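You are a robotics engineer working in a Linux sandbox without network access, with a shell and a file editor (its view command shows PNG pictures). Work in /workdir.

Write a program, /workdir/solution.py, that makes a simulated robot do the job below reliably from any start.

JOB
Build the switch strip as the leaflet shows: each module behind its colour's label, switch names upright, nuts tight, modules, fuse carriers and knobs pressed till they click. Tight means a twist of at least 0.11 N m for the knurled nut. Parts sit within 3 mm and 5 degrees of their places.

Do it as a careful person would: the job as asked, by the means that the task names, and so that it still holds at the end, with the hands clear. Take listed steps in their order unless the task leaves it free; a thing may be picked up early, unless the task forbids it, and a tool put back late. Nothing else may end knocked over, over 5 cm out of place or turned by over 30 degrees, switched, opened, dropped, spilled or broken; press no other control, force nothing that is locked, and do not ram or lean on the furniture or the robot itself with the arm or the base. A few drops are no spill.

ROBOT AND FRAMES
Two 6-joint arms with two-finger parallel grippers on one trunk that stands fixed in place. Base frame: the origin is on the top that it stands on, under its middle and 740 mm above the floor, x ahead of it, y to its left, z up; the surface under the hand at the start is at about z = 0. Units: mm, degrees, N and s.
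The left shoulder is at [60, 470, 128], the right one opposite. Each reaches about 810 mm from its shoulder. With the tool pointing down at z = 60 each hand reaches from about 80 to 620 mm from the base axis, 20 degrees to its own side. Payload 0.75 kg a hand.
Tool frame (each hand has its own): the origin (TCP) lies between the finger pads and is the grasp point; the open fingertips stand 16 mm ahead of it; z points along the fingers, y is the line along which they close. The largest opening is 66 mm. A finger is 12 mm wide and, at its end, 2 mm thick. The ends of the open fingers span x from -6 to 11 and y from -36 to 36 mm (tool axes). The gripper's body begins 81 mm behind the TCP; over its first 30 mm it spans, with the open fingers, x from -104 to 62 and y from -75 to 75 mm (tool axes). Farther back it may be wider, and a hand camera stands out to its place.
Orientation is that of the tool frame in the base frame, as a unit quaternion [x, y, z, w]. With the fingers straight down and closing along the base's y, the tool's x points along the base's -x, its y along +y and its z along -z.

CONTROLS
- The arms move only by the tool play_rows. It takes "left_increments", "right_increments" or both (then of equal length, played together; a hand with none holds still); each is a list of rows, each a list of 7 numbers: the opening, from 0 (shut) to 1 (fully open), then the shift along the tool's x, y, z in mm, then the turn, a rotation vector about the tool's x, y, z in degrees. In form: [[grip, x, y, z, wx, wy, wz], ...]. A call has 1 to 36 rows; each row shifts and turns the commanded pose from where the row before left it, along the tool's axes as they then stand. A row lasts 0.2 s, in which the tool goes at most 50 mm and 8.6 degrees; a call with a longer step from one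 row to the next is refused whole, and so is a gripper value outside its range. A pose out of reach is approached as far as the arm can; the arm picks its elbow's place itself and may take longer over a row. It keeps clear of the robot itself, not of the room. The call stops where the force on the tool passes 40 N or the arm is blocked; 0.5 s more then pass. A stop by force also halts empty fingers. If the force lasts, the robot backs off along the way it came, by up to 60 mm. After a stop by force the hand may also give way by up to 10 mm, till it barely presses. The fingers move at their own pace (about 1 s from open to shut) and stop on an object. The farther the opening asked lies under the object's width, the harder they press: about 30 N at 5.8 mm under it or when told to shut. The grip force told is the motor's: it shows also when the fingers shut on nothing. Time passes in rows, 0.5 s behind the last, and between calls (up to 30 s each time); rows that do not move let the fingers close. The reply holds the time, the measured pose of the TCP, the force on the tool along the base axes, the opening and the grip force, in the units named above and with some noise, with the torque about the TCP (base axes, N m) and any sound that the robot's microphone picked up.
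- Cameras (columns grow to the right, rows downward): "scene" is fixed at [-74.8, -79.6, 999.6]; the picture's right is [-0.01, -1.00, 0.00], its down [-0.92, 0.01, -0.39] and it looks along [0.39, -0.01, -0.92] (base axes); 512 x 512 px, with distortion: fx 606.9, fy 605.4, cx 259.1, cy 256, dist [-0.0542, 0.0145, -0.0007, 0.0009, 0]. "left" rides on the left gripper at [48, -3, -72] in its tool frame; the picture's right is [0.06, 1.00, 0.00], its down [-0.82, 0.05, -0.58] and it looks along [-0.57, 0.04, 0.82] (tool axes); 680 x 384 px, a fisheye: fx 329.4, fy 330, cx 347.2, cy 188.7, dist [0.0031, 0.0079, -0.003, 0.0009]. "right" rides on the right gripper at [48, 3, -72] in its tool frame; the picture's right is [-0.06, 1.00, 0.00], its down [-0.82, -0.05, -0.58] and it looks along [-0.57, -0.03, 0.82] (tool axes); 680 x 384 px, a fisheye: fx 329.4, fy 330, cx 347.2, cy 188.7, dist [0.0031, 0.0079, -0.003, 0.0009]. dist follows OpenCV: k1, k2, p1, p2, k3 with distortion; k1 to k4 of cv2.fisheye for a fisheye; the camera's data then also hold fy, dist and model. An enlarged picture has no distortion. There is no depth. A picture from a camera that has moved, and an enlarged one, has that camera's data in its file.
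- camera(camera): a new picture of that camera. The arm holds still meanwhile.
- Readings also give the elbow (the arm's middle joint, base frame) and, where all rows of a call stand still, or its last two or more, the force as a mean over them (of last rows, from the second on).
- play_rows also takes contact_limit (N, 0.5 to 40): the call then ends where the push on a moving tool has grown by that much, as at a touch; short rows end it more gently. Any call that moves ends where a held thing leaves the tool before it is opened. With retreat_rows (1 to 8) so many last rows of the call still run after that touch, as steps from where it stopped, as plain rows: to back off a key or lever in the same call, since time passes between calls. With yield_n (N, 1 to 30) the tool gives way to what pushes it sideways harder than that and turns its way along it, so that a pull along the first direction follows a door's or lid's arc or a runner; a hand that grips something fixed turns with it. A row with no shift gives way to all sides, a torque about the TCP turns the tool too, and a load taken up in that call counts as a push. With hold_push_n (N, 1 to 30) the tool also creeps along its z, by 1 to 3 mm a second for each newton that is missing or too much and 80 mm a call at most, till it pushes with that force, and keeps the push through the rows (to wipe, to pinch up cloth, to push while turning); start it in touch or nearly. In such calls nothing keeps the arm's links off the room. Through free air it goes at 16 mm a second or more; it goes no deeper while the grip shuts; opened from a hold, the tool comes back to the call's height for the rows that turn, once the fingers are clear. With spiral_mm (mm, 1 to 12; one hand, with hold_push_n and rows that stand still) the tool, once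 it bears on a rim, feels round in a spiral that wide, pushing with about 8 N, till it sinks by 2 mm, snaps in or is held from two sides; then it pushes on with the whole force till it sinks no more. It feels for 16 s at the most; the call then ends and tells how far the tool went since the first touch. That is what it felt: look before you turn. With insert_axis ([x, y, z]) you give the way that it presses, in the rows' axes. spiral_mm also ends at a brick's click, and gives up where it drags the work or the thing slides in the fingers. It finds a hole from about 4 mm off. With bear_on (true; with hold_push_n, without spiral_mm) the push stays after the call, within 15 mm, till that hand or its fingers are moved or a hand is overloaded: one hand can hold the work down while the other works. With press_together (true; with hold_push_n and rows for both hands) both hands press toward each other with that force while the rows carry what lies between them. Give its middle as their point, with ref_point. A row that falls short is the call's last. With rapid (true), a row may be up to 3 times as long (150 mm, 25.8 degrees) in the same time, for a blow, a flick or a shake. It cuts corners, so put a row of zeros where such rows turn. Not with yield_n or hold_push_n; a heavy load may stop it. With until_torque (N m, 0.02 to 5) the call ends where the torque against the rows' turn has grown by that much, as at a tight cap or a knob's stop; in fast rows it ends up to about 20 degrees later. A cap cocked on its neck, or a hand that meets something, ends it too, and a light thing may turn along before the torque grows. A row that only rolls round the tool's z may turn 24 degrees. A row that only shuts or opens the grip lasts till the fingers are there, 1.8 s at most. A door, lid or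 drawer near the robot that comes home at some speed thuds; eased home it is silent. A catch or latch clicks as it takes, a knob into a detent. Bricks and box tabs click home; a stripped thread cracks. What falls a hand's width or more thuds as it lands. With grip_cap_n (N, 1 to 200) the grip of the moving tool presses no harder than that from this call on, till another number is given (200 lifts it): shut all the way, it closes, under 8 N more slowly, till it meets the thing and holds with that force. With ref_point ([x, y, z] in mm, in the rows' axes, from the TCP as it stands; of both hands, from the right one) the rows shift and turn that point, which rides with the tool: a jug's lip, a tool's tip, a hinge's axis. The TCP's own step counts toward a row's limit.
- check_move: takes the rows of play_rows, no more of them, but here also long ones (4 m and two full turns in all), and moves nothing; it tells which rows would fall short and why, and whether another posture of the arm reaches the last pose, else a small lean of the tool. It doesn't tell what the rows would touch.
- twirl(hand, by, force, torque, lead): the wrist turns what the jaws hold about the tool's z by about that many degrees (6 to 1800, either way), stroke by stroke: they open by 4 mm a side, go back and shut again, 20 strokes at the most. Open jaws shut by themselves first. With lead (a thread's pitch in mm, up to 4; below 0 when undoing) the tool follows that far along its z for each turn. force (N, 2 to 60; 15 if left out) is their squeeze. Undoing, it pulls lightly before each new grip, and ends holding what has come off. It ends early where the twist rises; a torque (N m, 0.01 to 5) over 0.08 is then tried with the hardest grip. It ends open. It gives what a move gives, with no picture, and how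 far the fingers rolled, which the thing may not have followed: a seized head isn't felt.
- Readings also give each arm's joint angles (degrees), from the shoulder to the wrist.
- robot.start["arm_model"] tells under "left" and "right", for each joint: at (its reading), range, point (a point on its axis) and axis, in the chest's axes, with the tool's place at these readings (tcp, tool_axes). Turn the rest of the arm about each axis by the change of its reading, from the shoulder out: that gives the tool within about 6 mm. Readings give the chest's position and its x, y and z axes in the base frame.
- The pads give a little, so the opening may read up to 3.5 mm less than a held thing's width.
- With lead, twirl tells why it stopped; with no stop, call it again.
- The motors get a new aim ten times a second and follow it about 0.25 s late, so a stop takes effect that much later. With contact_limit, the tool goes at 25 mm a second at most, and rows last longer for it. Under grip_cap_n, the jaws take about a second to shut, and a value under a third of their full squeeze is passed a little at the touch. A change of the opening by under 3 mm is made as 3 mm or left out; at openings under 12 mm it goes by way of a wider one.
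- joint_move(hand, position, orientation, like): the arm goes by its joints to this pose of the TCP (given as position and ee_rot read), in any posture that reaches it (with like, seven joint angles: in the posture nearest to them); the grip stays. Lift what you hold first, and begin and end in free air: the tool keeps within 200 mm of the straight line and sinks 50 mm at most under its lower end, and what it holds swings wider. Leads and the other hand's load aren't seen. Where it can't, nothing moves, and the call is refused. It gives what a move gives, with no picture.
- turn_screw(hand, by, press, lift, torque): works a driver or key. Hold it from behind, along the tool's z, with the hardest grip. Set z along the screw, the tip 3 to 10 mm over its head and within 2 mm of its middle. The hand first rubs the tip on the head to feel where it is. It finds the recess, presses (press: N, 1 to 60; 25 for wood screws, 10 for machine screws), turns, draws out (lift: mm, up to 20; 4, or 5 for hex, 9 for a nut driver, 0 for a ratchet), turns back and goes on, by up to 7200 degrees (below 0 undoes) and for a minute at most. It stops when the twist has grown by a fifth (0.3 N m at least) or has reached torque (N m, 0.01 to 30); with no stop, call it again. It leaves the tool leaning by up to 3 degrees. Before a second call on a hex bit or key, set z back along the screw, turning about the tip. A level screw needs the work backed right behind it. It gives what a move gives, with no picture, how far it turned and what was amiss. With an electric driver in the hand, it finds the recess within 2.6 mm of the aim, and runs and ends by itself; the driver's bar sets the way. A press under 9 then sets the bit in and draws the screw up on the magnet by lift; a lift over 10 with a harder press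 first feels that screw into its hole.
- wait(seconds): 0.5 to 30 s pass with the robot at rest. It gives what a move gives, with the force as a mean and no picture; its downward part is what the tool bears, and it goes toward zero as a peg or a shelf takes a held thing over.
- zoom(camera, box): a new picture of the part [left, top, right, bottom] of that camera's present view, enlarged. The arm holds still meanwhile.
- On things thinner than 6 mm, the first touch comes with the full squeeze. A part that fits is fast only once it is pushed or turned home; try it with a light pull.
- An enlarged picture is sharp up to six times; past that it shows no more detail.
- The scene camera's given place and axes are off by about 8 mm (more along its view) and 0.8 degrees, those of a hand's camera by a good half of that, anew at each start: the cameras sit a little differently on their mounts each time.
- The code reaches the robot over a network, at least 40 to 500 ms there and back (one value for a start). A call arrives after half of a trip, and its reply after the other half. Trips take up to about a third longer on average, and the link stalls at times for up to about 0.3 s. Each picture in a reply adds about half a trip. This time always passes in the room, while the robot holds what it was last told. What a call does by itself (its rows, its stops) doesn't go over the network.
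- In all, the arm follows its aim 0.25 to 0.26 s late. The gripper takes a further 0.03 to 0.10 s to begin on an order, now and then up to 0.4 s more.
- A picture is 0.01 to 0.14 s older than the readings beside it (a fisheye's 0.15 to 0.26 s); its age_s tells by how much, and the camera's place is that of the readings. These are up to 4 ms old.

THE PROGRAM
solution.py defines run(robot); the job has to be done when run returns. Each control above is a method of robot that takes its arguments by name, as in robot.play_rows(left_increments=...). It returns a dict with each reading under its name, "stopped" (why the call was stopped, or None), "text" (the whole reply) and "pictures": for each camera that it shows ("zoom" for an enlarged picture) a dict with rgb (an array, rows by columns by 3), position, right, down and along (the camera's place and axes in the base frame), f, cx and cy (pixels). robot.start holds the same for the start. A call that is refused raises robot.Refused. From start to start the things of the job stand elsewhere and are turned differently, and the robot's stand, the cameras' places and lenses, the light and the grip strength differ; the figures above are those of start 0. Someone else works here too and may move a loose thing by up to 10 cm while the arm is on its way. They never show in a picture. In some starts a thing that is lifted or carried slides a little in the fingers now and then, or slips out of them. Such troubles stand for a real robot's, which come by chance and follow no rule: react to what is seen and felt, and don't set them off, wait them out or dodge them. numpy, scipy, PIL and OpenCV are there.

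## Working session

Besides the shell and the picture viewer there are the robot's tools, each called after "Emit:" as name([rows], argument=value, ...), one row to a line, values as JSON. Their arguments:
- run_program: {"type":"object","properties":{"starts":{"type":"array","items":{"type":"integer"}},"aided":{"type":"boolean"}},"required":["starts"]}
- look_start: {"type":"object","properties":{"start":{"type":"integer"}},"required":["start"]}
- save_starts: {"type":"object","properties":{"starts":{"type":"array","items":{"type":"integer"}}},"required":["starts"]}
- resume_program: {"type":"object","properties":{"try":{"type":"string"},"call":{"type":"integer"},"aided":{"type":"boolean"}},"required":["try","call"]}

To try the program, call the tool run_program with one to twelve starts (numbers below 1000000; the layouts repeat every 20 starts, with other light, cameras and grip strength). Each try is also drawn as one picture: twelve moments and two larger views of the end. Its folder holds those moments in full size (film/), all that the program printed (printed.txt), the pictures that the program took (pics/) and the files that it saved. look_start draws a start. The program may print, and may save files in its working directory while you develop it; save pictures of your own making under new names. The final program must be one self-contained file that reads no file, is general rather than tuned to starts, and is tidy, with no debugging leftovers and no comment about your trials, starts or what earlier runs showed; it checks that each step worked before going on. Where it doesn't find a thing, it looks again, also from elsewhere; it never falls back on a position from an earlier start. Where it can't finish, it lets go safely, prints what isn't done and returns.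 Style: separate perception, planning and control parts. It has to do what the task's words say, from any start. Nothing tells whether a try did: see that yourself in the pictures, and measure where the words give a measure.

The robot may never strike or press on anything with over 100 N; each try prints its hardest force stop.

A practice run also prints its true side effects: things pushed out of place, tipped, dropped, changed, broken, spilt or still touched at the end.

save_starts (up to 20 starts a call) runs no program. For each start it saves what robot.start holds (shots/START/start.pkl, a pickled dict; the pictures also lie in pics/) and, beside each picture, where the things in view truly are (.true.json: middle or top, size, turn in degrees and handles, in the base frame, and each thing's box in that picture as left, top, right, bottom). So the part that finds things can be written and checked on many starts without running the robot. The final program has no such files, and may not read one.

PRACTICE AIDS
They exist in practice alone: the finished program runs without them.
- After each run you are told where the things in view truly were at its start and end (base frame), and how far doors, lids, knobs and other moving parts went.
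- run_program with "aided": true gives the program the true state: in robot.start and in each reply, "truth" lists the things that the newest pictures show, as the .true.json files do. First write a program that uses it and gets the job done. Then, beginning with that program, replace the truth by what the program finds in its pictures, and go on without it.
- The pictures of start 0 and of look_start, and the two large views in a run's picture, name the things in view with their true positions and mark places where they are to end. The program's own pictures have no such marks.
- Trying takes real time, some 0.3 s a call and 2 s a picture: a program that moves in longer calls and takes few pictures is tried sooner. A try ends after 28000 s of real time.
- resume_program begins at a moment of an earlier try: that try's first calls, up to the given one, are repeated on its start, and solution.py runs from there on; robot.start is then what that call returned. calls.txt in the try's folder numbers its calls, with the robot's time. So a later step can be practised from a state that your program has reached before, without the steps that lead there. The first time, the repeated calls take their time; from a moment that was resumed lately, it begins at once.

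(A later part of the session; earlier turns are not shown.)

```bash
cd /workdir && cat src/d_arm.py src/e_plan.py
```

```text
# ======================================================================================================
# The arm's model
# ======================================================================================================

JOINTS = [0, 1, 3, 4, 5, 6]


class Kinematics:
    """Waist, shoulder, elbow and a three-axis wrist. Angles count about +z or +y of the upright arm."""

    def __init__(self, model, chest):
        points = np.array(model["point"])[JOINTS]
        axes = np.array(model["axis"])[JOINTS]
        side = np.sign(axes[0, 2])
        self.signs = np.array([side, 1, 1, side, 1, side])
        self.limits = np.sort(np.array(model["range"])[JOINTS] * self.signs[:, None], axis=1) * DEG
        self.shoulder = points[1] + np.round(chest)
        angles = self.angles(model["at"])
        upper = (points[2] - points[1]) @ turn(Z * angles[0]) @ turn(Y * angles[1])
        self.upper = upper * (1, 0, 1)
        self.forearm = norm(points[4] - points[2])
        self.hand = norm(np.array(model["tcp"]) - points[4])

    def angles(self, reading):
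        return np.array(reading)[JOINTS] * self.signs * DEG

    def chain(self, angles):
        """Tool pose, and a point on each joint's axis with that axis. Takes a stack of postures too."""
        angles = np.asarray(angles)
        rotation = np.eye(3)
        point = np.broadcast_to(self.shoulder, angles.shape[:-1] + (3,))
        links = (0 * Z, self.upper, 0 * Z, self.forearm * Z, 0 * Z, self.hand * Z)
        points, axes = [], []
        for joint, (axis, link) in enumerate(zip((Z, Y, Y, Z, Y, Z), links)):
            rotation = rotation @ turn(angles[..., joint, None] * axis)
            points.append(point)
            axes.append(rotation @ axis)
            point = point + rotation @ link
        return pose(rotation, point), np.stack(points, -2), np.stack(axes, -2)

    def forward(self, angles):
        return self.chain(angles)[0]

    def backward(self, tool):
        """The elbow-up posture for a tool pose, or a stack of them; NaN where it is out of reach."""
        x, y, z = np.moveaxis(tool[..., :3, 3] - self.hand * tool[..., :3, 2] - self.shoulder, -1, 0)
        radius, upper = np.hypot(x, y), norm(self.upper)
        span, crook = np.hypot(radius, z), np.arctan2(self.upper[0], self.upper[2])
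        cosine = (span ** 2 - upper ** 2 - self.forearm ** 2) / (2 * upper * self.forearm)
        bend = np.arccos(np.clip(cosine, -1, 1))
        lean = np.arctan2(radius, z) - np.arctan2(self.forearm * np.sin(bend), upper + self.forearm * np.cos(bend))
        waist = np.arctan2(y, x)
        forearm = turn(np.multiply.outer(waist, Z)) @ turn(np.multiply.outer(lean + bend, Y))
        wrist = np.swapaxes(forearm, -1, -2) @ tool[..., :3, :3]
        angles = np.stack([waist, lean - crook, bend + crook,
                           np.arctan2(wrist[..., 1, 2], wrist[..., 0, 2]),
                           np.arccos(np.clip(wrist[..., 2, 2], -1, 1)),
                           np.arctan2(wrist[..., 2, 1], -wrist[..., 2, 0])], -1)
        return np.where(cosine[..., None] < 1, angles, np.nan)


class ArmModel:
    """Where an arm and its camera truly are for given motor angles."""

    # Prior spread of the unknowns: zero error of each joint, shift and turn of the arm's foot and of the camera.
    SPREAD = np.r_[np.array([1.2, 0.5, 0.5, 3, 3, 3]) * DEG, 3, 3, 2, np.array([0.4, 0.4, 0.01]) * DEG,
                   4, 4, 7, np.full(3, 0.35 * DEG)]

    def __init__(self, kinematics, stated_mount):
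        self.kinematics = kinematics
        self.stated_mount = stated_mount
        self.errors = np.zeros(len(self.SPREAD))

    @property
    def mount(self):
        """Pose of the camera in the tool frame."""
        return nudge(self.stated_mount, self.errors[12:])

    @property
    def foot(self):
        """Carries poses of the arm as it is read to where they truly are."""
        shoulder = shift(*self.kinematics.shoulder)
        return nudge(shoulder, self.errors[6:12]) @ inverse(shoulder)

    def tool(self, motors):
        return self.foot @ self.kinematics.forward(motors + self.errors[:6])

    def motors(self, tool):
        """Motor angles that put the tool at a pose, or at each of a stack; NaN where none do."""
        return self.kinematics.backward(inverse(self.foot) @ tool) - self.errors[:6]


class Calibration:
    """Least-squares estimate of both arms' errors and the frame's place from sightings of the frame."""

    PLACE_SPREAD = np.r_[100, 100, 0.01, 0.001 * DEG, 0.001 * DEG, 20 * DEG]
    ARM_NOISE = np.r_[0.2, 0.2, 0.2, np.full(3, 0.06 * DEG)]

    def __init__(self, models):
        self.models = list(models)
        self.level_guess = None
        self.place_error = np.zeros(6)
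        self.sightings = []

    @property
    def frame(self):
        return nudge(self.level_guess, self.place_error)

    def add_frame(self, model, motors, match):
        """match: the frame as fitted in a picture taken at these motor angles."""
        if self.level_guess is None:
            seen = model.tool(motors) @ model.mount @ match.seen
            self.level_guess = pose(about(Z, heading(seen)), (*seen[:2, 3], 0))
        carry = self._carry(inverse(match.seen))
        covariance = np.linalg.inv(match.information) + carry @ np.diag(self.ARM_NOISE ** 2) @ carry.T
        self.sightings.append((model, motors, match.seen, np.linalg.inv(covariance)))
        self._solve()

    @staticmethod
    def _carry(frame):
        """Turns a small motion given in the axes of frame into one in the axes that frame is given in."""
        rotation, position = frame[:3, :3], frame[:3, 3]
        return np.block([[rotation, np.cross(position, rotation.T).T], [np.zeros((3, 3)), rotation]])

    def _solve(self):
        size = len(ArmModel.SPREAD)
        prior = np.diag(np.concatenate([ArmModel.SPREAD] * len(self.models) + [self.PLACE_SPREAD]) ** -2.0)
        for _ in range(3):
            values = np.concatenate([model.errors for model in self.models] + [self.place_error])
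            normal, gradient = prior.copy(), -prior @ values
            for model, slopes, error, weight in self._equations():
                jacobian = np.zeros((6, len(values)))
                first = self.models.index(model) * size
                jacobian[:, first:first + size] = slopes
                jacobian[:, -6:] = -np.eye(6)
                weight = weight / max(1.0, np.sqrt(error @ weight @ error) / 5)
                normal += jacobian.T @ weight @ jacobian
                gradient += jacobian.T @ weight @ error
            values += np.linalg.solve(normal, gradient)
            for k, model in enumerate(self.models):
                model.errors = values[k * size:(k + 1) * size]
            self.place_error = values[-6:]

    def _equations(self):
        for model, motors, seen, weight in self.sightings:
            tool, points, axes = model.kinematics.chain(motors + model.errors[:6])
            back = inverse(tool @ model.mount @ seen)
            slopes = np.c_[self._carry(back) @ np.c_[np.cross(points, axes), axes].T,
                           self._carry(back @ shift(*model.kinematics.shoulder)), self._carry(inverse(seen))]
            yield model, slopes, offset(model.foot @ inverse(back), self.frame), weight


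# ======================================================================================================
# Planning
# ======================================================================================================

FULL_OPENING = 66.0
PLAY = 9.0          # how much wider than a part the fingers open to pass it
STAGING_COST = 3.0


def hand_body():
    """Points on the gripper's body, its two cameras and the wrist, in the tool frame."""
    rail, camera = block(70, 154, -125, -81, x=-5), block(38, 50, -120, -66, x=47)
    back_camera = np.r_[block(0.1, 46, -125, -94, x=-104), block(0.1, 46, -150, -81, x=-40)]
    return np.vstack([skin(part, 15) for part in (rail, camera, back_camera, rings((45, -230), (45, -125), sides=8))])


HAND_BODY = hand_body()
FINGER = np.vstack([skin(piece.corners, spacing) for piece, spacing in zip(finger(1, 0), (4, 12))])


def finger_points(opening):
    spread = FINGER + Y * opening / 2
    return np.vstack([spread, spread * (1, -1, 1)])


class Terrain:
    """The height of all that a hand must keep clear of, mapped once with a tight and once with a roomy margin."""

    CORNER, SIZE = np.array([-250, -850]), (1150, 1700)

    def __init__(self, world, without=None):
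        if world.leaflet is None:
            bodies = [block(2000, 2000, 0, 70), *self.tent(pose(about(Z, -90), (420, 0, 0)), 800)]
            bodies += [solid.corners for solid in World.ROBOT]
        else:
            bodies = self.tent(world.leaflet, 216) + [solid.corners for solid in world.fixtures()]
            readings = [thing.readings[0] for thing in world.things if thing is not without]
            bodies += [apply(one.pose, solid.corners) for one in readings for solid in one.kind.shape.solids]
        bodies.sort(key=lambda corners: corners[:, 2].max())
        self.tight, self.roomy = self._draw(bodies, 1), self._draw(bodies, 8)
        # Someone may have moved a part to anywhere, so a long way passes over the whole table as over a part.
        self.cruise = np.maximum(self.roomy, 40)

    @staticmethod
    def tent(place, half_width):
        """The standing leaflet as a stack of slabs."""
        return [apply(place, block(2 * half_width, 242 - 0.86 * z, z, z + 10, y=115 + 0.057 * z))
                for z in range(0, 270, 10)]

    def _draw(self, bodies, margin):
        heights = np.zeros(self.SIZE, np.float32)
        for corners in bodies:
            outline = cv2.convexHull((corners[:, 1::-1] - self.CORNER[::-1]).round().astype(np.int32))
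            cv2.fillConvexPoly(heights, outline, float(corners[:, 2].max()))
            cv2.polylines(heights, [outline], True, float(corners[:, 2].max()), 2 * margin)
        return heights

    def under(self, heights, points):
        cells = np.clip((points[..., :2] - self.CORNER + 0.5).astype(int), 0, np.array(self.SIZE) - 1)
        return heights[cells[..., 0], cells[..., 1]]

    def clearance(self, heights, frames, points):
        """For each of a stack of frames, the least height above the map of points that ride with it."""
        least = [np.zeros(0)]
        for first in range(0, len(frames), 500):
            placed = apply(frames[first:first + 500].astype(np.float32), points.astype(np.float32))
            least.append((placed[..., 2] - self.under(heights, placed)).min(1))
        return np.concatenate(least)

    def headroom(self, tools, load=None, cruising=False):
        """Clearance of a travelling hand, whatever its opening, with its load."""
        points = [HAND_BODY, finger_points(FULL_OPENING)[::3], finger_points(20)[::3]] + ([load.points] if load else [])
        return self.clearance(self.cruise if cruising else self.roomy, tools, np.vstack(points))


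@dataclass(eq=False)
class Grasp:
    tool: np.ndarray    # the tool's pose in the part's frame
    width: float
    fits: bool          # whether the part can go into its seat when it is held like this

    def holds(self, opening):
        return -4.5 < opening - self.width < 2.5


@dataclass(eq=False)
class Load:
    """A part in a hand."""
    kind: Kind
    grasp: Grasp
    held: np.ndarray    # the part's pose in the tool frame
    reading: Reading    # how it was found on the table

    @property
    def points(self):
        return apply(self.held, self.kind.skin)


@dataclass(eq=False)
class Move:
    """Take a part from its source with an arm and a grasp, and bring it to a target: its seat, or the table."""
    arm: "Arm"
    grasp: Grasp
    source: np.ndarray
    target: np.ndarray
    is_final: bool
    cost: float


def grasps_of(kind):
    """Pinches across the part's length or width, at every pitch about the closing line."""
    grasps = []
    for yaw, pitch in itertools.product((0, 90, 180, 270), np.arange(-180, 180, 7.5)):
        lengthwise, height = yaw % 180 == 0, kind.collar if pitch == 0 else kind.waist
        width = kind.size[1] if lengthwise else kind.size[0]
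        if kind is FASCIA and not lengthwise:
            # Through two windows, round the bars on either side of the middle one.
            width, height = 37.4, 8
            if abs(pitch) > 25:
                continue
        # A nut is held on the wrist's axis, to be turned about it.
        pinch = shift(z=PINCH[2, 3]) if kind is NUT and pitch == 0 else PINCH
        tool = pose(about(Z, yaw) @ about(Y, pitch) @ DOWN, Z * height) @ inverse(pinch)
        grasps.append(Grasp(tool, width, pitch == 0 and (lengthwise or kind.is_round)))
    return grasps


def alike(kind, place, named=False):
    """The poses that cannot be told from a part's pose; a name on it, if that counts, leaves just one."""
    yaws = np.arange(0, 360, 15) if kind.is_round else (0,) if named else (0, 180)
    return place @ pose(about(Z, yaws))


def strain(motors):
    """How close postures come to a joint's end, a stretched elbow or a straight wrist; inf if too close."""
    low, high = np.array([-160, -75, 27, -165, 20, -165]), np.array([160, 66, 165, 165, 113, 165])
    room = np.minimum(motors / DEG - low, high - motors / DEG)
    cost = (np.maximum(1 - room / (20, 10, 35, 20, 15, 20), 0) ** 2) @ (1.5, 1.5, 4, 1.5, 1.5, 1.5)
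    return np.where((room > 0).all(-1), cost, np.inf)


def hold_costs(arm, terrain, grasps, places):
    """How awkward it is for an arm to hold a part, for each grasp (rows) at each place (columns)."""
    costs = np.full((len(grasps), len(places)), np.inf)
    tools = places[None] @ np.array([grasp.tool for grasp in grasps])[:, None]
    rows, columns = np.nonzero((tools[..., 2, 2] < -0.48) & (np.abs(tools[..., 2, 1]) < 0.2))
    if len(rows) == 0:
        return costs
    tools = tools[rows, columns]
    cost = strain(arm.model.motors(tools)) + 1.5 * (1 + tools[:, 2, 2])
    cost += 0.5 * strain(arm.model.motors(shift(z=45) @ tools))
    alive = np.isfinite(cost)
    room = terrain.clearance(terrain.roomy, tools[alive], HAND_BODY)
    cost[alive] += np.where(room > 7, np.maximum(1 - room / 25, 0), np.inf)
    widths = np.array([grasp.width for grasp in grasps])[rows]
    for width in set(widths):
        chosen = np.isfinite(cost) & (widths == width)
        points = finger_points(width + PLAY)
        cost[chosen] += np.where(terrain.clearance(terrain.tight, tools[chosen], points) > 0.4, 0, np.inf)
        cost[chosen] += terrain.clearance(terrain.roomy, tools[chosen], points) < 0.4
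    costs[rows, columns] = cost
    return costs


def staging_places(terrain, kind, source):
    """Free places on the table where a part can be put down: upright, or lying as it does."""
    rests = [np.eye(3)] + ([] if upright(source) else [source[:3, :3] if source[2, 2] > -0.9 else about(Y, 90)])
    near = source[:2, 3] + np.array(list(itertools.product(range(-50, 51, 25), repeat=2)))
    spots = np.vstack([near, list(itertools.product(range(90, 500, 45), range(-450, 451, 45)))])
    spots = pose(position=np.c_[spots, np.zeros(len(spots))])
    yaws = heading(source) + np.array([-10, -5, 0, 5, 10]) if kind is FASCIA else np.arange(0, 360, 30)
    rests = pose(about(Z, yaws))[:, None] @ np.array([kind.resting(rest) for rest in rests])
    places = (spots[:, None] @ rests.reshape(-1, 4, 4)).reshape(-1, 4, 4)
    shadow = (kind.skin - kind.size * Z / 2) * (1 + 10 / kind.size.max()) + kind.size * Z / 2
    return places[~terrain.under(terrain.roomy, apply(places, shadow)).any(1)]


def plan_move(arms, terrain, kind, source, seat, shunned=()):
    """The first move on the cheapest way to a seat; further moves stand the part up, turn it or pass it on."""
    grasps = grasps_of(kind)
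    sources = alike(kind, source, named=True)[:6]
    goals = alike(kind, seat, named=kind in (SWITCH, CARRIER))

    def table(holds, places):
        """Costs of the chosen holds (arms by grasps) at places."""
        costs = np.full(holds.shape + (len(places),), np.inf)
        for arm, chosen, rows in zip(arms, holds, costs):
            if chosen.any():
                rows[chosen] = hold_costs(arm, terrain, list(itertools.compress(grasps, chosen)), places)
        return costs

    def cheapest(ends, targets, is_final):
        totals = first + ends.min(2)
        side, index = np.unravel_index(totals.argmin(), totals.shape)
        return Move(arms[side], grasps[index], sources[taking[side, index].argmin()],
                    targets[ends[side, index].argmin()], is_final, totals.min())

    every = np.ones((len(arms), len(grasps)), bool)
    taking = table(every, sources)
    first = taking.min(2) + [[2.0 * sum(move.arm is arm and np.allclose(move.grasp.tool, grasp.tool, atol=0.2)
                                        for move in shunned) for grasp in grasps] for arm in arms]
    ends = table(every & [grasp.fits for grasp in grasps], goals)
    best = cheapest(ends, goals, True)
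    places = staging_places(terrain, kind, source)
    detour = STAGING_COST + 0.002 * norm(places[:, :3, 3] - source[:3, 3])
    for depth in (1, 2, 3):
        if best.cost < STAGING_COST * depth + 1.5 or len(places) == 0:
            break
        onward = ends.min(2)
        resting = (table(np.isfinite(onward), places) + onward[..., None]).min((0, 1)) + detour
        useful = places[np.isfinite(resting)]
        if len(useful) == 0:
            break
        ends = table(np.isfinite(first), useful) + resting[np.isfinite(resting)]
        best = min(best, cheapest(ends, useful, False), key=lambda move: move.cost)
        if best.cost > STAGING_COST * (depth + 1) + 1.5:
            ends = table(every, useful) + resting[np.isfinite(resting)]
    return best if np.isfinite(best.cost) else None


def plan_put_back(arm, terrain):
    """A free place on the table for the part in a hand, to lie as it lay before."""
    load = arm.load
    places = staging_places(terrain, load.kind, load.reading.pose)
    costs = hold_costs(arm, terrain, [load.grasp], places)[0] + 0.004 * norm(places[:, :3, 3] - load.reading.middle)
    return places[costs.argmin()] if np.isfinite(costs).any() else load.reading.pose


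def plan_strokes(arms, terrain, place):
    """The arm that turns a nut best, the tool's pose where a stroke begins, and the last joint's angle at its end."""
    tool = place @ next(grasp.tool for grasp in grasps_of(NUT) if grasp.fits)
    arm = min(arms, key=lambda one: np.nan_to_num(strain(one.model.motors(tool) * (1, 1, 1, 1, 1, 0))))
    postures = np.tile(arm.model.motors(tool), (31, 1))
    postures[:, 5] = np.linspace(-150, 150, 31) * DEG
    free = terrain.clearance(terrain.roomy, arm.model.tool(postures), HAND_BODY) > 10
    stroke = max(np.split(postures, np.flatnonzero(~free)), key=len)[1:]
    return arm, arm.model.tool(stroke[0]), stroke[-1, 5]


def plan_look(arm, terrain, aim, distance, yaw=None, lean=(18, 0), yaw_scale=30):
    """Cost and posture for looking at a point from a distance, along a line that the fingers leave free.

    The tool is turned about as far as yaw and lean (about its y and x) say; a lean of 18 looks straight down.
    """
    yaws = np.arange(-180, 180, 15) if yaw is None else yaw + np.arange(-60, 61, 15)
    options = np.array(list(itertools.product(yaws, range(-30, 31, 10), range(-30, 31, 10), (0, -25, 35))), float)
    rotations = (about(Z, options[:, 0]) @ DOWN @ about(Y, lean[0] + options[:, 1]) @ about(X, lean[1] + options[:, 2]))
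    mount = arm.model.mount
    rays = rotations @ mount[:3, :3] @ (0, -0.31, 0.95)
    tools = pose(rotations, aim - rays * (distance + options[:, 3:]) - rotations @ mount[:3, 3])
    postures = arm.model.motors(tools)
    options[:, 0] = 0 if yaw is None else options[:, 0] - yaw
    costs = strain(postures) + norm(options / (yaw_scale, 8, 8, 40)) + 0.15 * np.abs(postures - arm.motors).sum(1)
    costs[np.isnan(costs) | (rays[:, 2] > -0.7)] = np.inf
    alive = np.isfinite(costs)
    costs[alive] += np.where(terrain.headroom(tools[alive]) > 22, 0, np.inf)
    return costs.min(), postures[costs.argmin()]


def plan_rise(arm, terrain, tool):
    """The pose straight above a tool pose from which the hand is free to travel."""
    tools = pose(position=np.arange(15, 130, 5)[:, None] * Z) @ tool
    reachable = arm.model.motors(tools)[:, 2] > 20 * DEG
    merit = np.minimum(terrain.headroom(tools, arm.load), 18)
    return tools[np.where(reachable, merit, -np.inf).argmax()]


def plan_route(arm, terrain, goal):
    """Postures to pass on the way to a goal: the arm is raised at the shoulder as far as it has to be."""
    def room(*postures, cruising=False):
        path = np.vstack([np.linspace(a, b, int(np.abs(b - a).max() / (1.5 * DEG)) + 2)
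                          for a, b in zip(postures, postures[1:])])
        return terrain.headroom(arm.model.tool(path), arm.load, cruising).min()

    start, options = arm.motors, []
    ends = min(room(start, start), room(goal, goal))
    if np.abs(goal - start).max() < 12 * DEG and room(start, goal) > min(ends - 2, 15):
        return [goal]
    folded = np.r_[0, -15, 95, 0, 90, 0] * DEG
    for first, last in itertools.product((0, 5, 10, 17, 28), repeat=2):
        high, higher = start - np.eye(6)[1] * first * DEG, goal - np.eye(6)[1] * last * DEG
        tucked = [np.r_[posture[0], folded[1:]] for posture in (start, goal)]
        climb = min(room(start, high), room(higher, goal)) - min(ends - 3, 8)
        for extra, middle in ((0, []), (30, tucked[:1]), (30, tucked[1:]), (50, tucked)):
            options.append((first + last + extra, climb, [high, *middle, higher]))
    best = (-np.inf, None)
    for _, climb, postures in sorted(options, key=lambda option: option[0]):
        if climb >= 0 and min(posture[1] for posture in postures) > -95 * DEG:
            best = max(best, (room(*postures, cruising=True), postures), key=lambda option: option[0])
            if best[0] > 28:
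                break
    return best[1] + [goal] if best[0] > 5 else None
```

```bash
cd /workdir && sed -n 1,270p src/f_control.py
```

```text
# ======================================================================================================
# Control
# ======================================================================================================

class Interrupted(Exception):
    """A step did not go as planned; the job looks again and retries."""


class Arm:
    """One arm with its gripper and camera.

    A joint only moves once its command leads it by the width of its friction, so the arm keeps track of
    that lead and reverses it ahead of each change of direction.
    """

    STIFFNESS = np.array([1600, 2300, 2300]) / DEG     # of waist, shoulder and elbow, in N mm a radian

    def __init__(self, robot, side):
        self.robot, self.side, self.sign = robot, side, 1 if side == "left" else -1
        start = robot.start
        self.kinematics = Kinematics(start["arm_model"][side], start["chest position"])
        self.lead = np.zeros(6)
        self.grip = FULL_OPENING
        self.white = np.ones(3)
        self.sounds = []
        self.load = None
        self._read(start)
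        self.lens = start["pictures"][side]
        self.model = ArmModel(self.kinematics, inverse(self.kinematics.forward(self.motors)) @ camera_pose(self.lens))

    @property
    def tool(self):
        return self.model.tool(self.motors)

    @property
    def camera(self):
        return self.tool @ self.model.mount

    def _read(self, reply):
        side = self.side
        self.reply = reply
        self.opening = reply[f"{side}_opening"]
        self.force = np.array(reply.get(f"{side}_mean force", reply[f"{side}_ft_force"]))
        self.sounds += [str(reply["heard"])] if reply.get("heard") else []
        coarse = self.kinematics.angles(reply[f"{side}_joint angles"])
        tool, points, axes = self.kinematics.chain(coarse)
        # Joint angles come rounded to a millimetre's worth; the position's reading is ten times finer.
        slopes = np.cross(axes, tool[:3, 3] - points).T
        miss = np.array(reply[f"{side}_position"]) - tool[:3, 3]
        self.motors = coarse + slopes.T @ np.linalg.solve(slopes @ slopes.T + 1e4 * np.eye(3), miss)
        # The force is reckoned from the motors' torque, so it tells how far each command leads its joint.
        torques = np.cross(axes[:3], points[4] - points[:3]) @ self.force
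        self.felt_lead = -(torques - (0, norm(points[4, :2] - points[1, :2]), 120)) / self.STIFFNESS

    def friction(self, posture):
        """Half the width of each joint's dead band; the shoulder's grows with its load."""
        points = self.kinematics.chain(posture)[1]
        reach = norm(points[4, :2] - points[1, :2])
        return np.array([0.27, 0.00145 * reach, np.interp(reach, (450, 560), (0.42, 0.25)), 0.1, 0.08, 0.25]) * DEG

    def _call(self, control, **arguments):
        try:
            self._read(getattr(self.robot, control)(**arguments))
        except self.robot.Refused as refusal:
            raise Interrupted(f"refused: {refusal}") from refusal

    def rows(self, steps, **options):
        """Plays steps (mm and degrees along and about the tool's axes) as they are."""
        rows = [[self.grip / FULL_OPENING, *map(float, step)] for step in steps]
        self._call("play_rows", **{f"{self.side}_increments": rows}, **options)

    def _play(self, commands, **options):
        """Sends commanded postures as rows, the first one counted from the command that stands."""
        for first in range(0, len(commands), 36):
            batch = commands[first:first + 36]
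            poses = self.kinematics.forward(np.vstack([self.motors + self.lead, batch]))
            self.rows([offset(a, b) / (1, 1, 1, DEG, DEG, DEG) for a, b in zip(poses, poses[1:])], **options)
            self.lead = batch[-1] - self.motors
            if self.reply["stopped"]:
                self._feel_lead()
                raise Interrupted(self.reply["stopped"])

    def follow(self, postures, rest=2, **options):
        """Moves through postures, one to a row, and rests for some rows at the last."""
        before = anchor = self.motors
        commands, lead, sense = [], self.lead, np.zeros(6)
        for posture in postures:
            friction = self.friction(posture)
            moving = np.abs(posture - anchor) > 0.02 * DEG
            sense = np.where(moving, np.sign(posture - anchor), sense)
            lead = np.where(moving, sense * friction, lead)
            anchor = np.where(moving, posture, anchor)
            commands.append(posture + lead)
        self._play(np.array(commands + commands[-1:] * rest), **options)
        followed = sense * (self.motors - before) > 0.1 * DEG
        reckoned = np.where(followed, sense * friction, np.clip(self.lead, -friction, friction))
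        trust = 1.0 if np.abs(self.motors - before).max() > 10 * DEG else np.array([0.2, 0.7, 0.7])
        self.lead = np.r_[trust * self.felt_lead + (1 - trust) * np.r_[reckoned[0], self.lead[1:3]], reckoned[3:]]

    def posture(self, tool):
        motors = self.model.motors(tool)
        if np.isnan(motors).any():
            raise Interrupted("out of reach")
        return motors

    def swing(self, stops, pace=30.0):
        """Moves all joints evenly from one posture to the next."""
        postures = [self.motors]
        for stop in stops:
            probe = self.kinematics.forward(np.linspace(postures[-1], stop, 13))
            steps = np.array([offset(a, b) for a, b in zip(probe, probe[1:])])
            count = 12 * max(norm(steps[:, :3]).max() / pace, norm(steps[:, 3:]).max() / (6.5 * DEG))
            if count > 0.01:
                postures += [*np.linspace(postures[-1], stop, int(count) + 2)[1:], stop]
        self.follow(postures, rest=1)

    def line(self, *tools, pace=12.0, **options):
        """Moves the tool straight from pose to pose, by at most pace mm a row."""
        path = [self.tool]
        for tool in tools:
            step = offset(path[-1], tool)
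            path += [*between(path[-1], tool, int(max(norm(step[:3]) / pace, norm(step[3:]) / (6 * DEG))) + 1)]
        self.follow(self.posture(np.array(path[1:])), **options)

    def settle(self, tool, point, within, level, angle, tries=10):
        """Corrects by the readings until a point that rides with the tool is where a pose close by puts it."""
        for attempt in range(tries):
            miss = offset(self.tool @ shift(*point), tool @ shift(*point)) / (1 + attempt / tries)
            way = tool[:3, :3] @ miss[:3]
            if norm(miss[3:]) > angle * DEG:
                self.line(tool)
            elif norm(way[:2]) > within or abs(way[2]) > level:
                frame, points, axes = self.kinematics.chain(self.motors + self.model.errors[:6])
                slopes = np.cross(axes[:3], apply(frame, point) - points[:3]).T
                step = np.linalg.solve(slopes, way)
                self.follow([self.motors + np.r_[np.where(np.abs(step) * norm(slopes.T) > 0.3, step, 0), 0, 0, 0]])
            else:
                return
        if norm(way) > 3:
            raise Interrupted("the hand does not come to its place")

        self.grip = float(np.clip(opening, 0, FULL_OPENING))
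        self.rows(np.zeros((1, 6)))

    def _feel_lead(self):
        self.lead = np.r_[self.felt_lead, 0, 0, 0]

    def bear_down(self, force):
        """Loads shoulder and elbow so that the fingers press straight down on what they touch."""
        tool, points, axes = self.kinematics.chain(self.motors)
        torques = np.cross(axes[:3], tool[:3, 3] - points[:3]) @ -Z * force
        lead = np.r_[torques / self.STIFFNESS, 0, 0, 0] + self.friction(self.motors) * (0, 1, 1, 0, 0, 0) * (force > 0)
        count = int(np.abs(lead - self.lead).max() / (0.6 * DEG)) + 1
        self._play(self.motors + np.vstack([np.linspace(self.lead, lead, count + 1)[1:], lead, lead]))

    def feel_in(self, width):
        """Bears lightly along the fingers and feels round in a spiral until what they hold sinks into its hole."""
        self.rows(np.zeros((2, 6)), hold_push_n=3, spiral_mm=width)
        self._feel_lead()

    def roll(self, angle, pace, **options):
        """Turns the last joint to an angle, by at most pace degrees a row. Tells whether it got there."""
        way = (angle - self.motors[5]) / DEG
        count = min(int(abs(way) / pace) + 1, 36)
        self.rows(np.tile((0, 0, 0, 0, 0, np.clip(way / count, -pace, pace)), (count, 1)), **options)
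        self._feel_lead()
        return not self.reply["stopped"]

    def view(self, box, blockers=()):
        """An enlarged picture of a part of the camera's field."""
        picture = self.robot.zoom(camera=self.side, box=[int(round(edge)) for edge in box])["pictures"]["zoom"]
        fingers = [piece.placed(self.tool) for side in (-1, 1) for piece in finger(side, self.opening, 1.0)]
        return View(picture, self.camera, fingers + list(blockers), self.white)

    def view_of(self, point, half_width, blockers=()):
        """An enlarged picture of what lies within half_width of a point."""
        lens, seen = self.lens, apply(inverse(self.camera), point)
        corners = (seen[:2] + half_width * np.array([[-1, -1], [1, -1], [-1, 1], [1, 1]])) / seen[2]
        radius = norm(corners)
        angle = np.arctan(radius)
        bent = angle * (1 + sum(k * angle ** (2 * n + 2) for n, k in enumerate(lens["dist"])))
        pixels = corners * (bent / radius)[:, None] * (lens["f"], lens["fy"]) + (lens["cx"], lens["cy"])
        size = np.array(lens["rgb"].shape[1::-1])
        return self.view(np.r_[np.clip(pixels.min(0), 0, size - 60), np.clip(pixels.max(0), 60, size)], blockers)


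class Traffic:
    """Moves one arm at a time through free air, with the other one parked at its side."""

    def __init__(self, robot, world):
        self.world = world
        self.arms = [Arm(robot, side) for side in ("right", "left")]
        self.out = set(self.arms)

    def _go(self, arm, posture):
        route = plan_route(arm, Terrain(self.world), posture)
        if route is None:
            raise Interrupted("no free way")
        arm.swing(route, 22 if arm.load else 30)

    def park(self, arm):
        if arm in self.out:
            arm.grip = FULL_OPENING
            self._go(arm, np.array([arm.sign * 3, -22, 108, 0, 94, 0]) * DEG)
            self.out.discard(arm)

    def travel(self, arm, posture):
        for other in self.out - {arm}:
            self.park(other)
        self.out.add(arm)
        self._go(arm, posture)

    def look(self, aim, distance, arms=None, **wish):
        """Brings the camera that does it best over a point, and gives its arm."""
        terrain, options = Terrain(self.world), []
        for arm in arms or self.arms:
            cost, posture = plan_look(arm, terrain, aim, distance, **wish)
            options.append((cost + 0.5 * (arm not in self.out), arm, posture))
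        cost, arm, posture = min(options, key=lambda option: option[0])
        if not np.isfinite(cost):
            raise Interrupted("no place to look from")
        arm.grip = FULL_OPENING
        self.travel(arm, posture)
        return arm


class Lookout:
    """Takes the pictures from which the arms are calibrated and the world is known."""

    WIDE = (110, 0, 580, 300)

    def __init__(self, world, traffic):
        self.world, self.traffic = world, traffic
        self.calibration = Calibration([arm.model for arm in traffic.arms])
        self.label_views = []

    def _sight_frame(self, arm, reach):
        """Adds a sighting of the frame, if it is found within reach (None: anywhere) of where it should be."""
        view = arm.view(self.WIDE)
        if reach is None:
            ranges = np.arange(200, 470, 4), np.arange(-320, 220, 4), np.arange(-108, -71, 3)
        else:
            frame, steps = self.calibration.frame, np.arange(-reach, reach + 1, 4)
            ranges = frame[0, 3] + steps, frame[1, 3] + steps, heading(frame) + np.arange(-6, 7, 3)
        match = find_long_part([view], FRAME, *ranges, (20, 20, 20, 5, 5, 5), 12 if reach != 20 else 5)[1]
        if match.support < 0.72 or match.count < 100:
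            return False
        self.calibration.add_frame(arm.model, arm.motors, match)
        self.world.strip = self.calibration.frame
        arm.white = white_of(view, view.camera @ match.seen)
        return True

    def calibrate(self, arm):
        """Looks at the frame from all sides, which tells the errors of the arm's joints and camera."""
        for x, y in ((290, -80), (290, 40), (330, -200), (230, -80)):
            if self.world.strip is None:
                self.traffic.travel(arm, arm.posture(pose(DOWN, (x, y, 270))))
                self._sight_frame(arm, None)
        if self.world.strip is None:
            raise Interrupted("the strip's frame is not in sight")
        side, count = arm.sign, 0
        for yaw, lean, along, distance in ((-45, (0, 0), 60, 250), (0, (0, 0), 70, 200), (-90, (0, 0), 60, 190),
                                           (-170, (10, 20), 80, 220), (70, (0, 0), 110, 190), (-60, (-25, 0), 60, 220),
                                           (-120, (0, 0), 90, 230), (30, (10, -15), 70, 230), (-20, (15, 10), 30, 240)):
            if count < 6:
                with contextlib.suppress(Interrupted):
                    self.traffic.look(apply(self.world.strip, (-side * along, 0, FRAME_TOP)), distance, [arm],
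                                      yaw=side * yaw, lean=(lean[0], side * lean[1]))
                    count += self._sight_frame(arm, 20 if count else 48)
```

```bash
cd /workdir && sed -n 270,540p src/f_control.py; cat src/g_job.py src/dev.py
```

```text
                    count += self._sight_frame(arm, 20 if count else 48)
        if count < 4:
            raise Interrupted(f"the {arm.side} arm cannot be calibrated")
        self.traffic.look(apply(self.world.strip, (-side * 70, -28, 20)), 220, [arm], yaw=0, lean=(-25, 0))
        self.label_views.append(arm.view(self.WIDE))

    def survey(self, arm):
        """Pictures of the arm's half of the table."""
        views = []
        for x in (428, 308, 188, 68):
            self.traffic.travel(arm, arm.posture(pose(DOWN, (x, 160 if arm.sign > 0 else -310, 260))))
            views.append(arm.view(self.WIDE))
        return views

    def open_up(self):
        """Calibrates the arms, reads the labels and finds the things on the table. Gives the leaflet's steps."""
        world, views = self.world, []
        for arm in self.traffic.arms:
            self.calibrate(arm)
            views.append(self.survey(arm))
        steps = leaflet_steps(read_labels(self.label_views, world.strip))
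        world.seats = [seat for step in steps for seat in step]
        far, views = [view for side in views for view in side[:2]], [view for side in views for view in side]
        for view in views:
            view.block(world.blockers())
        view, match = find_long_part(far, LEAFLET, np.arange(420, 640, 4), np.arange(-400, 200, 6),
                                     np.arange(-114, -65, 2), (20, 20, 0.5, 2, 0.2, 5))
        note('leaflet', match.support, match.count)
        place = view.camera @ match.seen
        world.leaflet = pose(about(Z, heading(place)), place[:3, 3] * (1, 1, 0))
        self._find_fascia(far, np.arange(330, 540, 4), np.arange(-450, 250, 4), np.arange(-114, -65, 3))
        for view in views:
            view.block(world.blockers())
            world.absorb(find_things(view))
        return steps

    def _find_fascia(self, views, xs, ys, headings):
        view, match = find_long_part(views, FASCIA.shape, xs, ys, headings, (20, 20, 0.5, 0.2, 0.2, 5))
        note('fascia', match.support, match.count)
        if match.support < 0.65 or match.count < 120:
            return None
        thing = Thing([Reading(FASCIA, view.camera @ match.seen, match.support, {"brass": match.merit})])
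        self.world.things.append(thing)
        return thing

    def _fascia_near(self, place, reach):
        arm = self.traffic.look(place[:3, 3], 300, yaw=heading(place) + 90)
        steps = np.arange(-reach, reach + 1, 4)
        return self._find_fascia([arm.view(self.WIDE, self.world.blockers(fascia=False))], place[0, 3] + steps,
                                 place[1, 3] + steps, heading(place) + np.arange(-30, 31, 3))

    def inspect(self, thing):
        """Looks closely at a thing. It is forgotten if it is not there."""
        world, reading = self.world, thing.readings[0]
        if reading.kind is FASCIA:
            try:
                found = self._fascia_near(reading.pose, 120)
            finally:
                world.things.remove(thing)
        else:
            wish = {}
            if reading.kind is CARRIER and abs(reading.pose[2, 2]) < 0.5:
                # Only its rating tells the top of a lying carrier from the bottom: look at one end.
                axis = np.arctan2(reading.pose[1, 2], reading.pose[0, 2]) / DEG
                wish = dict(yaw=(axis + 90) % 180 - 90, lean=(-15, 0), yaw_scale=20)
            arm = self.traffic.look(thing.middle, 175, **wish)
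            view = arm.view_of(thing.middle, 72, world.blockers())
            world.things.remove(thing)
            world.review(view)
            note('inspect', arm.side, view.camera, arm.tool, arm.white, thing.middle, [[(r.kind.name, r.pose, r.support, r.scores) for r in t.readings] for t in world.things if norm(t.middle - thing.middle) < 22])
            found = world.near(thing.middle)
        if found:
            found.checked = True

    def search(self, seat, last_seen):
        """Looks over the table, outward from a point, until a thing for a seat turns up."""
        spots = np.array(list(itertools.product(range(70, 520, 140), range(-560, 460, 140), (0,))), float)
        spots = np.vstack([last_seen, spots[norm(spots - last_seen).argsort()]])
        for spot in spots:
            with contextlib.suppress(Interrupted):
                if seat.kind is FASCIA:
                    self._fascia_near(pose(self.world.strip[:3, :3], spot), 120)
                else:
                    arm = self.traffic.look(spot, 270)
                    self.world.review(arm.view_of(spot, 135, self.world.blockers()))
                while (thing := self.world.thing_for(seat)) and not thing.checked:
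                    self.inspect(thing)
                if thing:
                    return


class Fitter:
    """Takes parts, puts them down and fits them to the strip."""

    AHEAD = (130, 0, 560, 330)

    def __init__(self, world, traffic):
        self.world, self.traffic = world, traffic

    def rise(self, arm):
        arm.line(plan_rise(arm, Terrain(self.world), arm.tool), rest=1)

    def hover(self, arm, tool):
        self.traffic.travel(arm, arm.posture(plan_rise(arm, Terrain(self.world), tool)))

    @staticmethod
    def descend(arm, tool, point, within, level, angle):
        """Comes straight down to a pose, slowly at the end, and brings a point on the tool into place."""
        height = arm.tool[2, 3] - tool[2, 3]
        if height > 12:
            arm.line(shift(z=height - 5) @ tool, shift(z=6) @ tool, pace=6)
            if arm.tool[2, 3] > tool[2, 3] + 14:
                raise Interrupted("something is in the way")
        arm.line(tool, pace=2)
        arm.settle(tool, point, within, level, angle)

    def _view_of(self, arm, kind, place, half_width):
        return arm.view(self.AHEAD) if kind is FASCIA else arm.view_of(kind.middle(place), half_width)

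    def take(self, move, thing, colour):
        """Finds a thing once more from just above it, grips it and lifts it."""
        arm, grasp, kind = move.arm, move.grasp, thing.readings[0].kind
        arm.grip = FULL_OPENING
        self.hover(arm, move.source @ grasp.tool)
        view = self._view_of(arm, kind, move.source, 48)
        reading = relocate(view, kind, move.source)
        drift = offset(move.source, reading.pose)
        trace('relocate', view, kind, reading.pose, f'{reading.support:.2f}', drift / U, {c: round(v) for c, v in reading.scores.items()})
        if reading.support < 0.5 or reading.scores[colour] < reading.score - 20:
            raise Interrupted("it is no longer where it was")
        if norm(drift[:3]) > 2.5 and np.isinf(hold_costs(arm, Terrain(self.world, thing), [grasp], reading.pose[None])):
            raise Interrupted("it has moved")
        arm.set_grip(grasp.width + PLAY)
        target = reading.pose @ grasp.tool
        self.descend(arm, target, PINCH[:3, 3], 1.2, 1.3, 1.3)
        arm.set_grip(0)
        say('shut', arm, offset(target, arm.tool) / U)
        if not grasp.holds(arm.opening):
            self.let_go(arm, max(grasp.width, arm.opening))
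            raise Interrupted("the fingers did not close on it")
        self.world.things.remove(thing)
        arm.load = Load(kind, grasp, inverse(grasp.tool), reading)
        self.rise(arm)

    def check_hold(self, arm):
        """Sees how a part sits in the fingers; it may have slid."""
        load = arm.load
        view = self._view_of(arm, load.kind, arm.tool @ load.held, 42)
        match = find_held(view, load.kind, arm.tool, load.held)
        trace('held', view, load.kind, view.camera @ match.seen, f'{match.support:.2f}', offset(inverse(load.grasp.tool), arm.model.mount @ match.seen) / U)
        if match.support < 0.3 or not load.grasp.holds(arm.opening):
            raise Interrupted("it does not sit in the fingers as it should")
        load.held = arm.model.mount @ match.seen

    @staticmethod
    def let_go(arm, width):
        arm.set_grip(width + PLAY)
        arm.load = None

    def put_down(self, arm, place, check=True):
        load = arm.load
        self.hover(arm, place @ inverse(load.held))
        if check:
            self.check_hold(arm)
        tool = place @ inverse(load.held)
        self.descend(arm, shift(z=3) @ tool, load.held[:3, 3], 2.5, 2.5, 1.5)
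        for _ in range(4):
            if arm.tool[2, 3] > tool[2, 3] + 0.8:
                arm.line(shift(z=-1) @ tool, pace=2)
        say('down', arm, offset(place, arm.tool @ load.held) / U)
        self.let_go(arm, load.grasp.width)
        self.world.things.append(Thing([Reading(load.kind, place, load.reading.support, load.reading.scores)]))
        self.rise(arm)

    @staticmethod
    def _height(arm, goal):
        """How far the part in a hand is above its goal."""
        return offset(goal, arm.tool @ arm.load.held)[2]

    def enter(self, arm, seat, goal):
        """Lines a part up over its seat and feels it in."""
        for attempt in range(4):
            self.check_hold(arm)
            tool, foot = goal @ inverse(arm.load.held), arm.load.held[:3, 3]
            self.descend(arm, shift(z=seat.clear + 4) @ tool, foot, 0.7, 2.5, 0.7)
            say('lined', arm, offset(goal, arm.tool @ arm.load.held) / U)
            arm.line(shift(z=seat.entry - 3) @ tool, pace=2)
            say('touch', arm, offset(goal, arm.tool @ arm.load.held) / U)
            for _ in range(2):
                if self._height(arm, goal) > seat.lodged:
                    arm.feel_in(4 + attempt)
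                    say('felt', arm, offset(goal, arm.tool @ arm.load.held) / U)
            if self._height(arm, goal) <= seat.lodged:
                return
            self.rise(arm)
        raise Interrupted("it does not go in")

    def release(self, arm, goal):
        """Takes the weight off a part that sits in its seat and lets go. Gives its height above the goal."""
        arm.line(arm.tool, rest=1)
        height = self._height(arm, goal)
        self.let_go(arm, arm.load.grasp.width)
        return height

    def press_home(self, arm, kind, touch, height):
        """Presses with the fingertips until a click is heard. touch: where they are once the part is home."""
        for _ in range(3):
            arm.line(shift(z=height + 9) @ touch)
            arm.set_grip(kind.fingertips)
            arm.settle(shift(z=height + 6) @ touch, PINCH[:3, 3], 1.0, 3.0, 1.5)
            arm.line(shift(z=min(height, 5) - 2) @ touch, pace=2)
            say('tips', arm, offset(touch, arm.tool) / U)
            force = 11
            while force < 30:
                arm.bear_down(force)
                say(f'bear{force:.0f}', arm, offset(touch, arm.tool) / U)
                if "snap" in arm.sounds or arm.force[2] > 31:
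                    break
                force += np.clip((34 - arm.force[2]) / 2.5, 1, 4)
            arm.bear_down(0)
            if "snap" in arm.sounds:
                return
        raise Interrupted("it does not click")

    def tighten(self, seat):
        """Runs a nut down its thread, stroke by stroke, until it resists."""
        place = self.world.strip @ seat.place
        arm, tool, end = plan_strokes(self.traffic.arms, Terrain(self.world), place)
        height, start = 6.0, arm.posture(tool)[5]
        self.hover(arm, shift(z=20) @ tool)
        arm.set_grip(NUT.size[0] + PLAY)
        for _ in range(12):
            self.descend(arm, shift(z=height + 1.5) @ tool, Z * PINCH[2, 3], 0.8, 1.3, 1.5)
            arm.set_grip(0)
            say('grip', arm, offset(tool, arm.tool) / U, arm.reply[arm.side + '_ft_torque'])
            free = arm.roll(end, 8.5, until_torque=0.17)
            say('stroke', arm, offset(tool, arm.tool)[:3], round((arm.motors[5] - start) / DEG), arm.reply[arm.side + '_ft_torque'], [(t['centre'], t['yaw']) for t in arm.reply.get('truth', []) if 'nut' in t['name'] and t['centre'][2] > 30])
            height = max(height - (arm.motors[5] - start) / (360 * DEG) * 1.0, 0)
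            self.let_go(arm, NUT.size[0])
            arm.roll(start, 20)
        self.rise(arm)

    def fit(self, arm, seat, goal):
        kind, grasp = seat.kind, arm.load.grasp
        self.hover(arm, goal @ inverse(arm.load.held))
        arm.sounds.clear()
        self.enter(arm, seat, goal)
        height = self.release(arm, goal)
        if kind not in (FASCIA, NUT):
            self.press_home(arm, kind, shift(z=kind.size[2] - kind.collar) @ goal @ grasp.tool, height)
        seat.filled = True
        self.rise(arm)
        if kind is NUT:
            self.tighten(seat)

    def recover(self, arm):
        """Brings a hand back to free air, and to the table whatever it still holds."""
        load = arm.load
        if load is None or arm.opening < load.grasp.width / 3:
            arm.load = None
            self.rise(arm)
            return
        self.rise(arm)
        self.put_down(arm, plan_put_back(arm, Terrain(self.world)), check=False)


# ======================================================================================================
# The job
# ======================================================================================================

class Job:
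    ROUNDS = 1

    def __init__(self, robot):
        self.world = World()
        self.traffic = Traffic(robot, self.world)
        self.lookout = Lookout(self.world, self.traffic)
        self.fitter = Fitter(self.world, self.traffic)
        self.steps = []
        self.last_seen = {}
        self.shunned = []

    def find(self, seat):
        """The thing for a seat, as a close look shows it."""
        world = self.world
        while (thing := world.thing_for(seat)) and not thing.checked:
            self.last_seen[seat] = thing.middle
            self.lookout.inspect(thing)
        if thing is None:
            log('search', seat)
            self.lookout.search(seat, self.last_seen.get(seat, world.strip[:3, 3]))
            thing = world.thing_for(seat)
        if thing is None:
            raise Interrupted("it is nowhere to be seen")
        reading = thing.read_as(seat)
        thing.readings.sort(key=lambda one: one is not reading)
        return thing

    def plan(self, seat, thing):
        """The next move with a thing. Neighbours that seem to be in its way get a close look first."""
        world = self.world
        while True:
            move = plan_move(self.traffic.arms, Terrain(world, thing), seat.kind, thing.readings[0].pose,
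                             world.strip @ seat.place, self.shunned)
            doubtful = [other for other in world.things
                        if not other.checked and norm(other.middle - thing.middle) < (70 if move else 150)]
            if not doubtful or thing not in world.things:
                break
            self.lookout.inspect(doubtful[0])
        if move is None or thing not in world.things:
            raise Interrupted("there is no way to take it")
        return move

    def fill(self, seat):
        """Brings a seat's part home, by way of the table if it has to be stood up, turned or passed on."""
        for _ in range(6):
            thing = self.find(seat)
            move = self.plan(seat, thing)
            say(f'== {seat} {"fit" if move.is_final else "stage"} {move.cost:.1f}', move.arm, thing.middle, move.target[:3, 3], 'pitch %.0f' % (np.arccos(np.clip(-(move.source @ move.grasp.tool)[2, 2], -1, 1)) / DEG))
            thing.checked = False
            self.shunned.append(move)
            self.fitter.take(move, thing, seat.colour)
            if move.is_final:
                self.fitter.fit(move.arm, seat, move.target)
            else:
                self.fitter.put_down(move.arm, move.target)
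            self.shunned.clear()
            if seat.filled:
                return

    def attempt(self, seat):
        try:
            self.fill(seat)
        except Interrupted as reason:
            print(f"{seat}: {reason}")
            log('!!!!', seat, reason)
            for arm in list(self.traffic.out):
                self.last_seen[seat] = arm.tool[:3, 3] * (1, 1, 0)
                self.fitter.recover(arm)

    def run(self):
        if not self.steps:
            self.steps = self.lookout.open_up()
        for step in self.steps[:LAST_STEP]:
            for seat in step * self.ROUNDS:
                if not seat.filled:
                    checkpoint(self)
                    self.attempt(seat)
            if not all(seat.filled for seat in step):
                break
        checkpoint(self)


def run(robot):
    job = Job(robot)
    restore(job)
    job.run()


# ---- development logging
import pickle, time, traceback, os
np.set_printoptions(precision=1, suppress=True, linewidth=170)
U = np.array([1, 1, 1, DEG, DEG, DEG])
LOG, NOTES, TEXT = [], [], []
LAST_STEP = 6
RESUME = open('/workdir/resume.txt').read().split() if os.path.exists('/workdir/resume.txt') else None
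BASE = int(RESUME[1]) if RESUME else 0
class Logged:
    def __init__(self, robot):
        self._r = robot; self.start = robot.start; self.Refused = robot.Refused
        if RESUME:
            self.start = {**pickle.load(open(f'/workdir/runs/{RESUME[0]}/log.pkl', 'rb'))[0][0][2], **{k: v for k, v in robot.start.items() if k not in ('pictures', 'arm_model')}}
            self.first = pickle.load(open(f'/workdir/runs/{RESUME[0]}/log.pkl', 'rb'))[0][0][2]
        LOG.append(('start', None, self.first if RESUME else robot.start))
    def __getattr__(self, name):
        f = getattr(self._r, name)
        def call(**kw):
            try:
                r = f(**kw)
            except self.Refused as e:
                LOG.append((name, kw, dict(refused=str(e)))); raise
            lite = dict(r); lite['pictures'] = {c: {k: v for k, v in p.items() if k != 'rgb'} for c, p in r['pictures'].items()}
            LOG.append((name, kw, lite))
            return r
        return call
def note(*a): NOTES.append((len(LOG) - 1,) + a)
def log(*a): TEXT.append(f'{BASE + len(LOG) - 1:4d} ' + ' '.join(map(str, a)))
def say(tag, arm, *a):
    r = arm.reply; t = [l[:200] for l in r['text'].split('\n') if not l.startswith(('left_', 'right_', 'right joints', 'left joints', 'chest', 'clock', 'stopped', 'truth'))]
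    log(tag, arm.side[0], *a, 'F', arm.force, 'op', arm.opening, (r.get('stopped') or '')[:90], *t)
def trace(tag, view, kind, place, *a):
    log(tag, *a); note(tag, kind.name, view.camera, place)
    im = np.clip(view.image, 0, 255).astype(np.uint8)[:, :, ::-1].copy()
    for p in view.edge_points(kind.shape, inverse(view.camera) @ place)[1]: cv2.circle(im, (int(p[0] * 16), int(p[1] * 16)), 16, (255, 0, 255), -1, cv2.LINE_AA, 4)
    cv2.imwrite(f'o{BASE + len(LOG) - 1:04d}_{tag}.jpg', im)
KINDS = {k.name: k for k in SMALL_KINDS + (FASCIA,)}
def checkpoint(job):
    w = job.world
    note('state', BASE + len(LOG) - 1, dict(strip=w.strip, leaflet=w.leaflet, filled=[s.filled for s in w.seats], out=[a.side for a in job.traffic.out],
         things=[[(r.kind.name, r.pose, r.support, r.scores) for r in t.readings] for t in w.things],
         arms={a.side: (a.model.errors.copy(), a.model.stated_mount, a.white, a.lead.copy(), a.grip) for a in job.traffic.arms}))
    log('checkpoint')
def load_state(job, s):
    w = job.world; w.strip, w.leaflet = s['strip'], s['leaflet']
    job.steps = leaflet_steps(dict(zip(LEAFLET_COLOURS, POCKETS))); w.seats = sum(job.steps, [])
    for seat, f in zip(w.seats, s['filled']): seat.filled = f
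    w.things = [Thing([Reading(KINDS[r[0]], *r[1:]) for r in t]) for t in s['things']]
    job.traffic.out = {a for a in job.traffic.arms if a.side in s['out']}
    for a in job.traffic.arms: a.model.errors, a.model.stated_mount, a.white, a.lead, a.grip = s['arms'][a.side]
def restore(job):
    if RESUME:
        load_state(job, [n[3] for n in pickle.load(open(f'/workdir/runs/{RESUME[0]}/log.pkl', 'rb'))[1] if n[1] == 'state' and n[2] == BASE][-1])
_run = run
def run(robot):
    t = time.process_time()
    try:
        _run(Logged(robot))
    except Exception:
        print(traceback.format_exc()[-700:])
    pickle.dump((LOG, NOTES), open('log.pkl', 'wb'))
    open('text.txt', 'w').write('\n'.join(TEXT) + '\n')
    print('cpu %.0f' % (time.process_time() - t))
```

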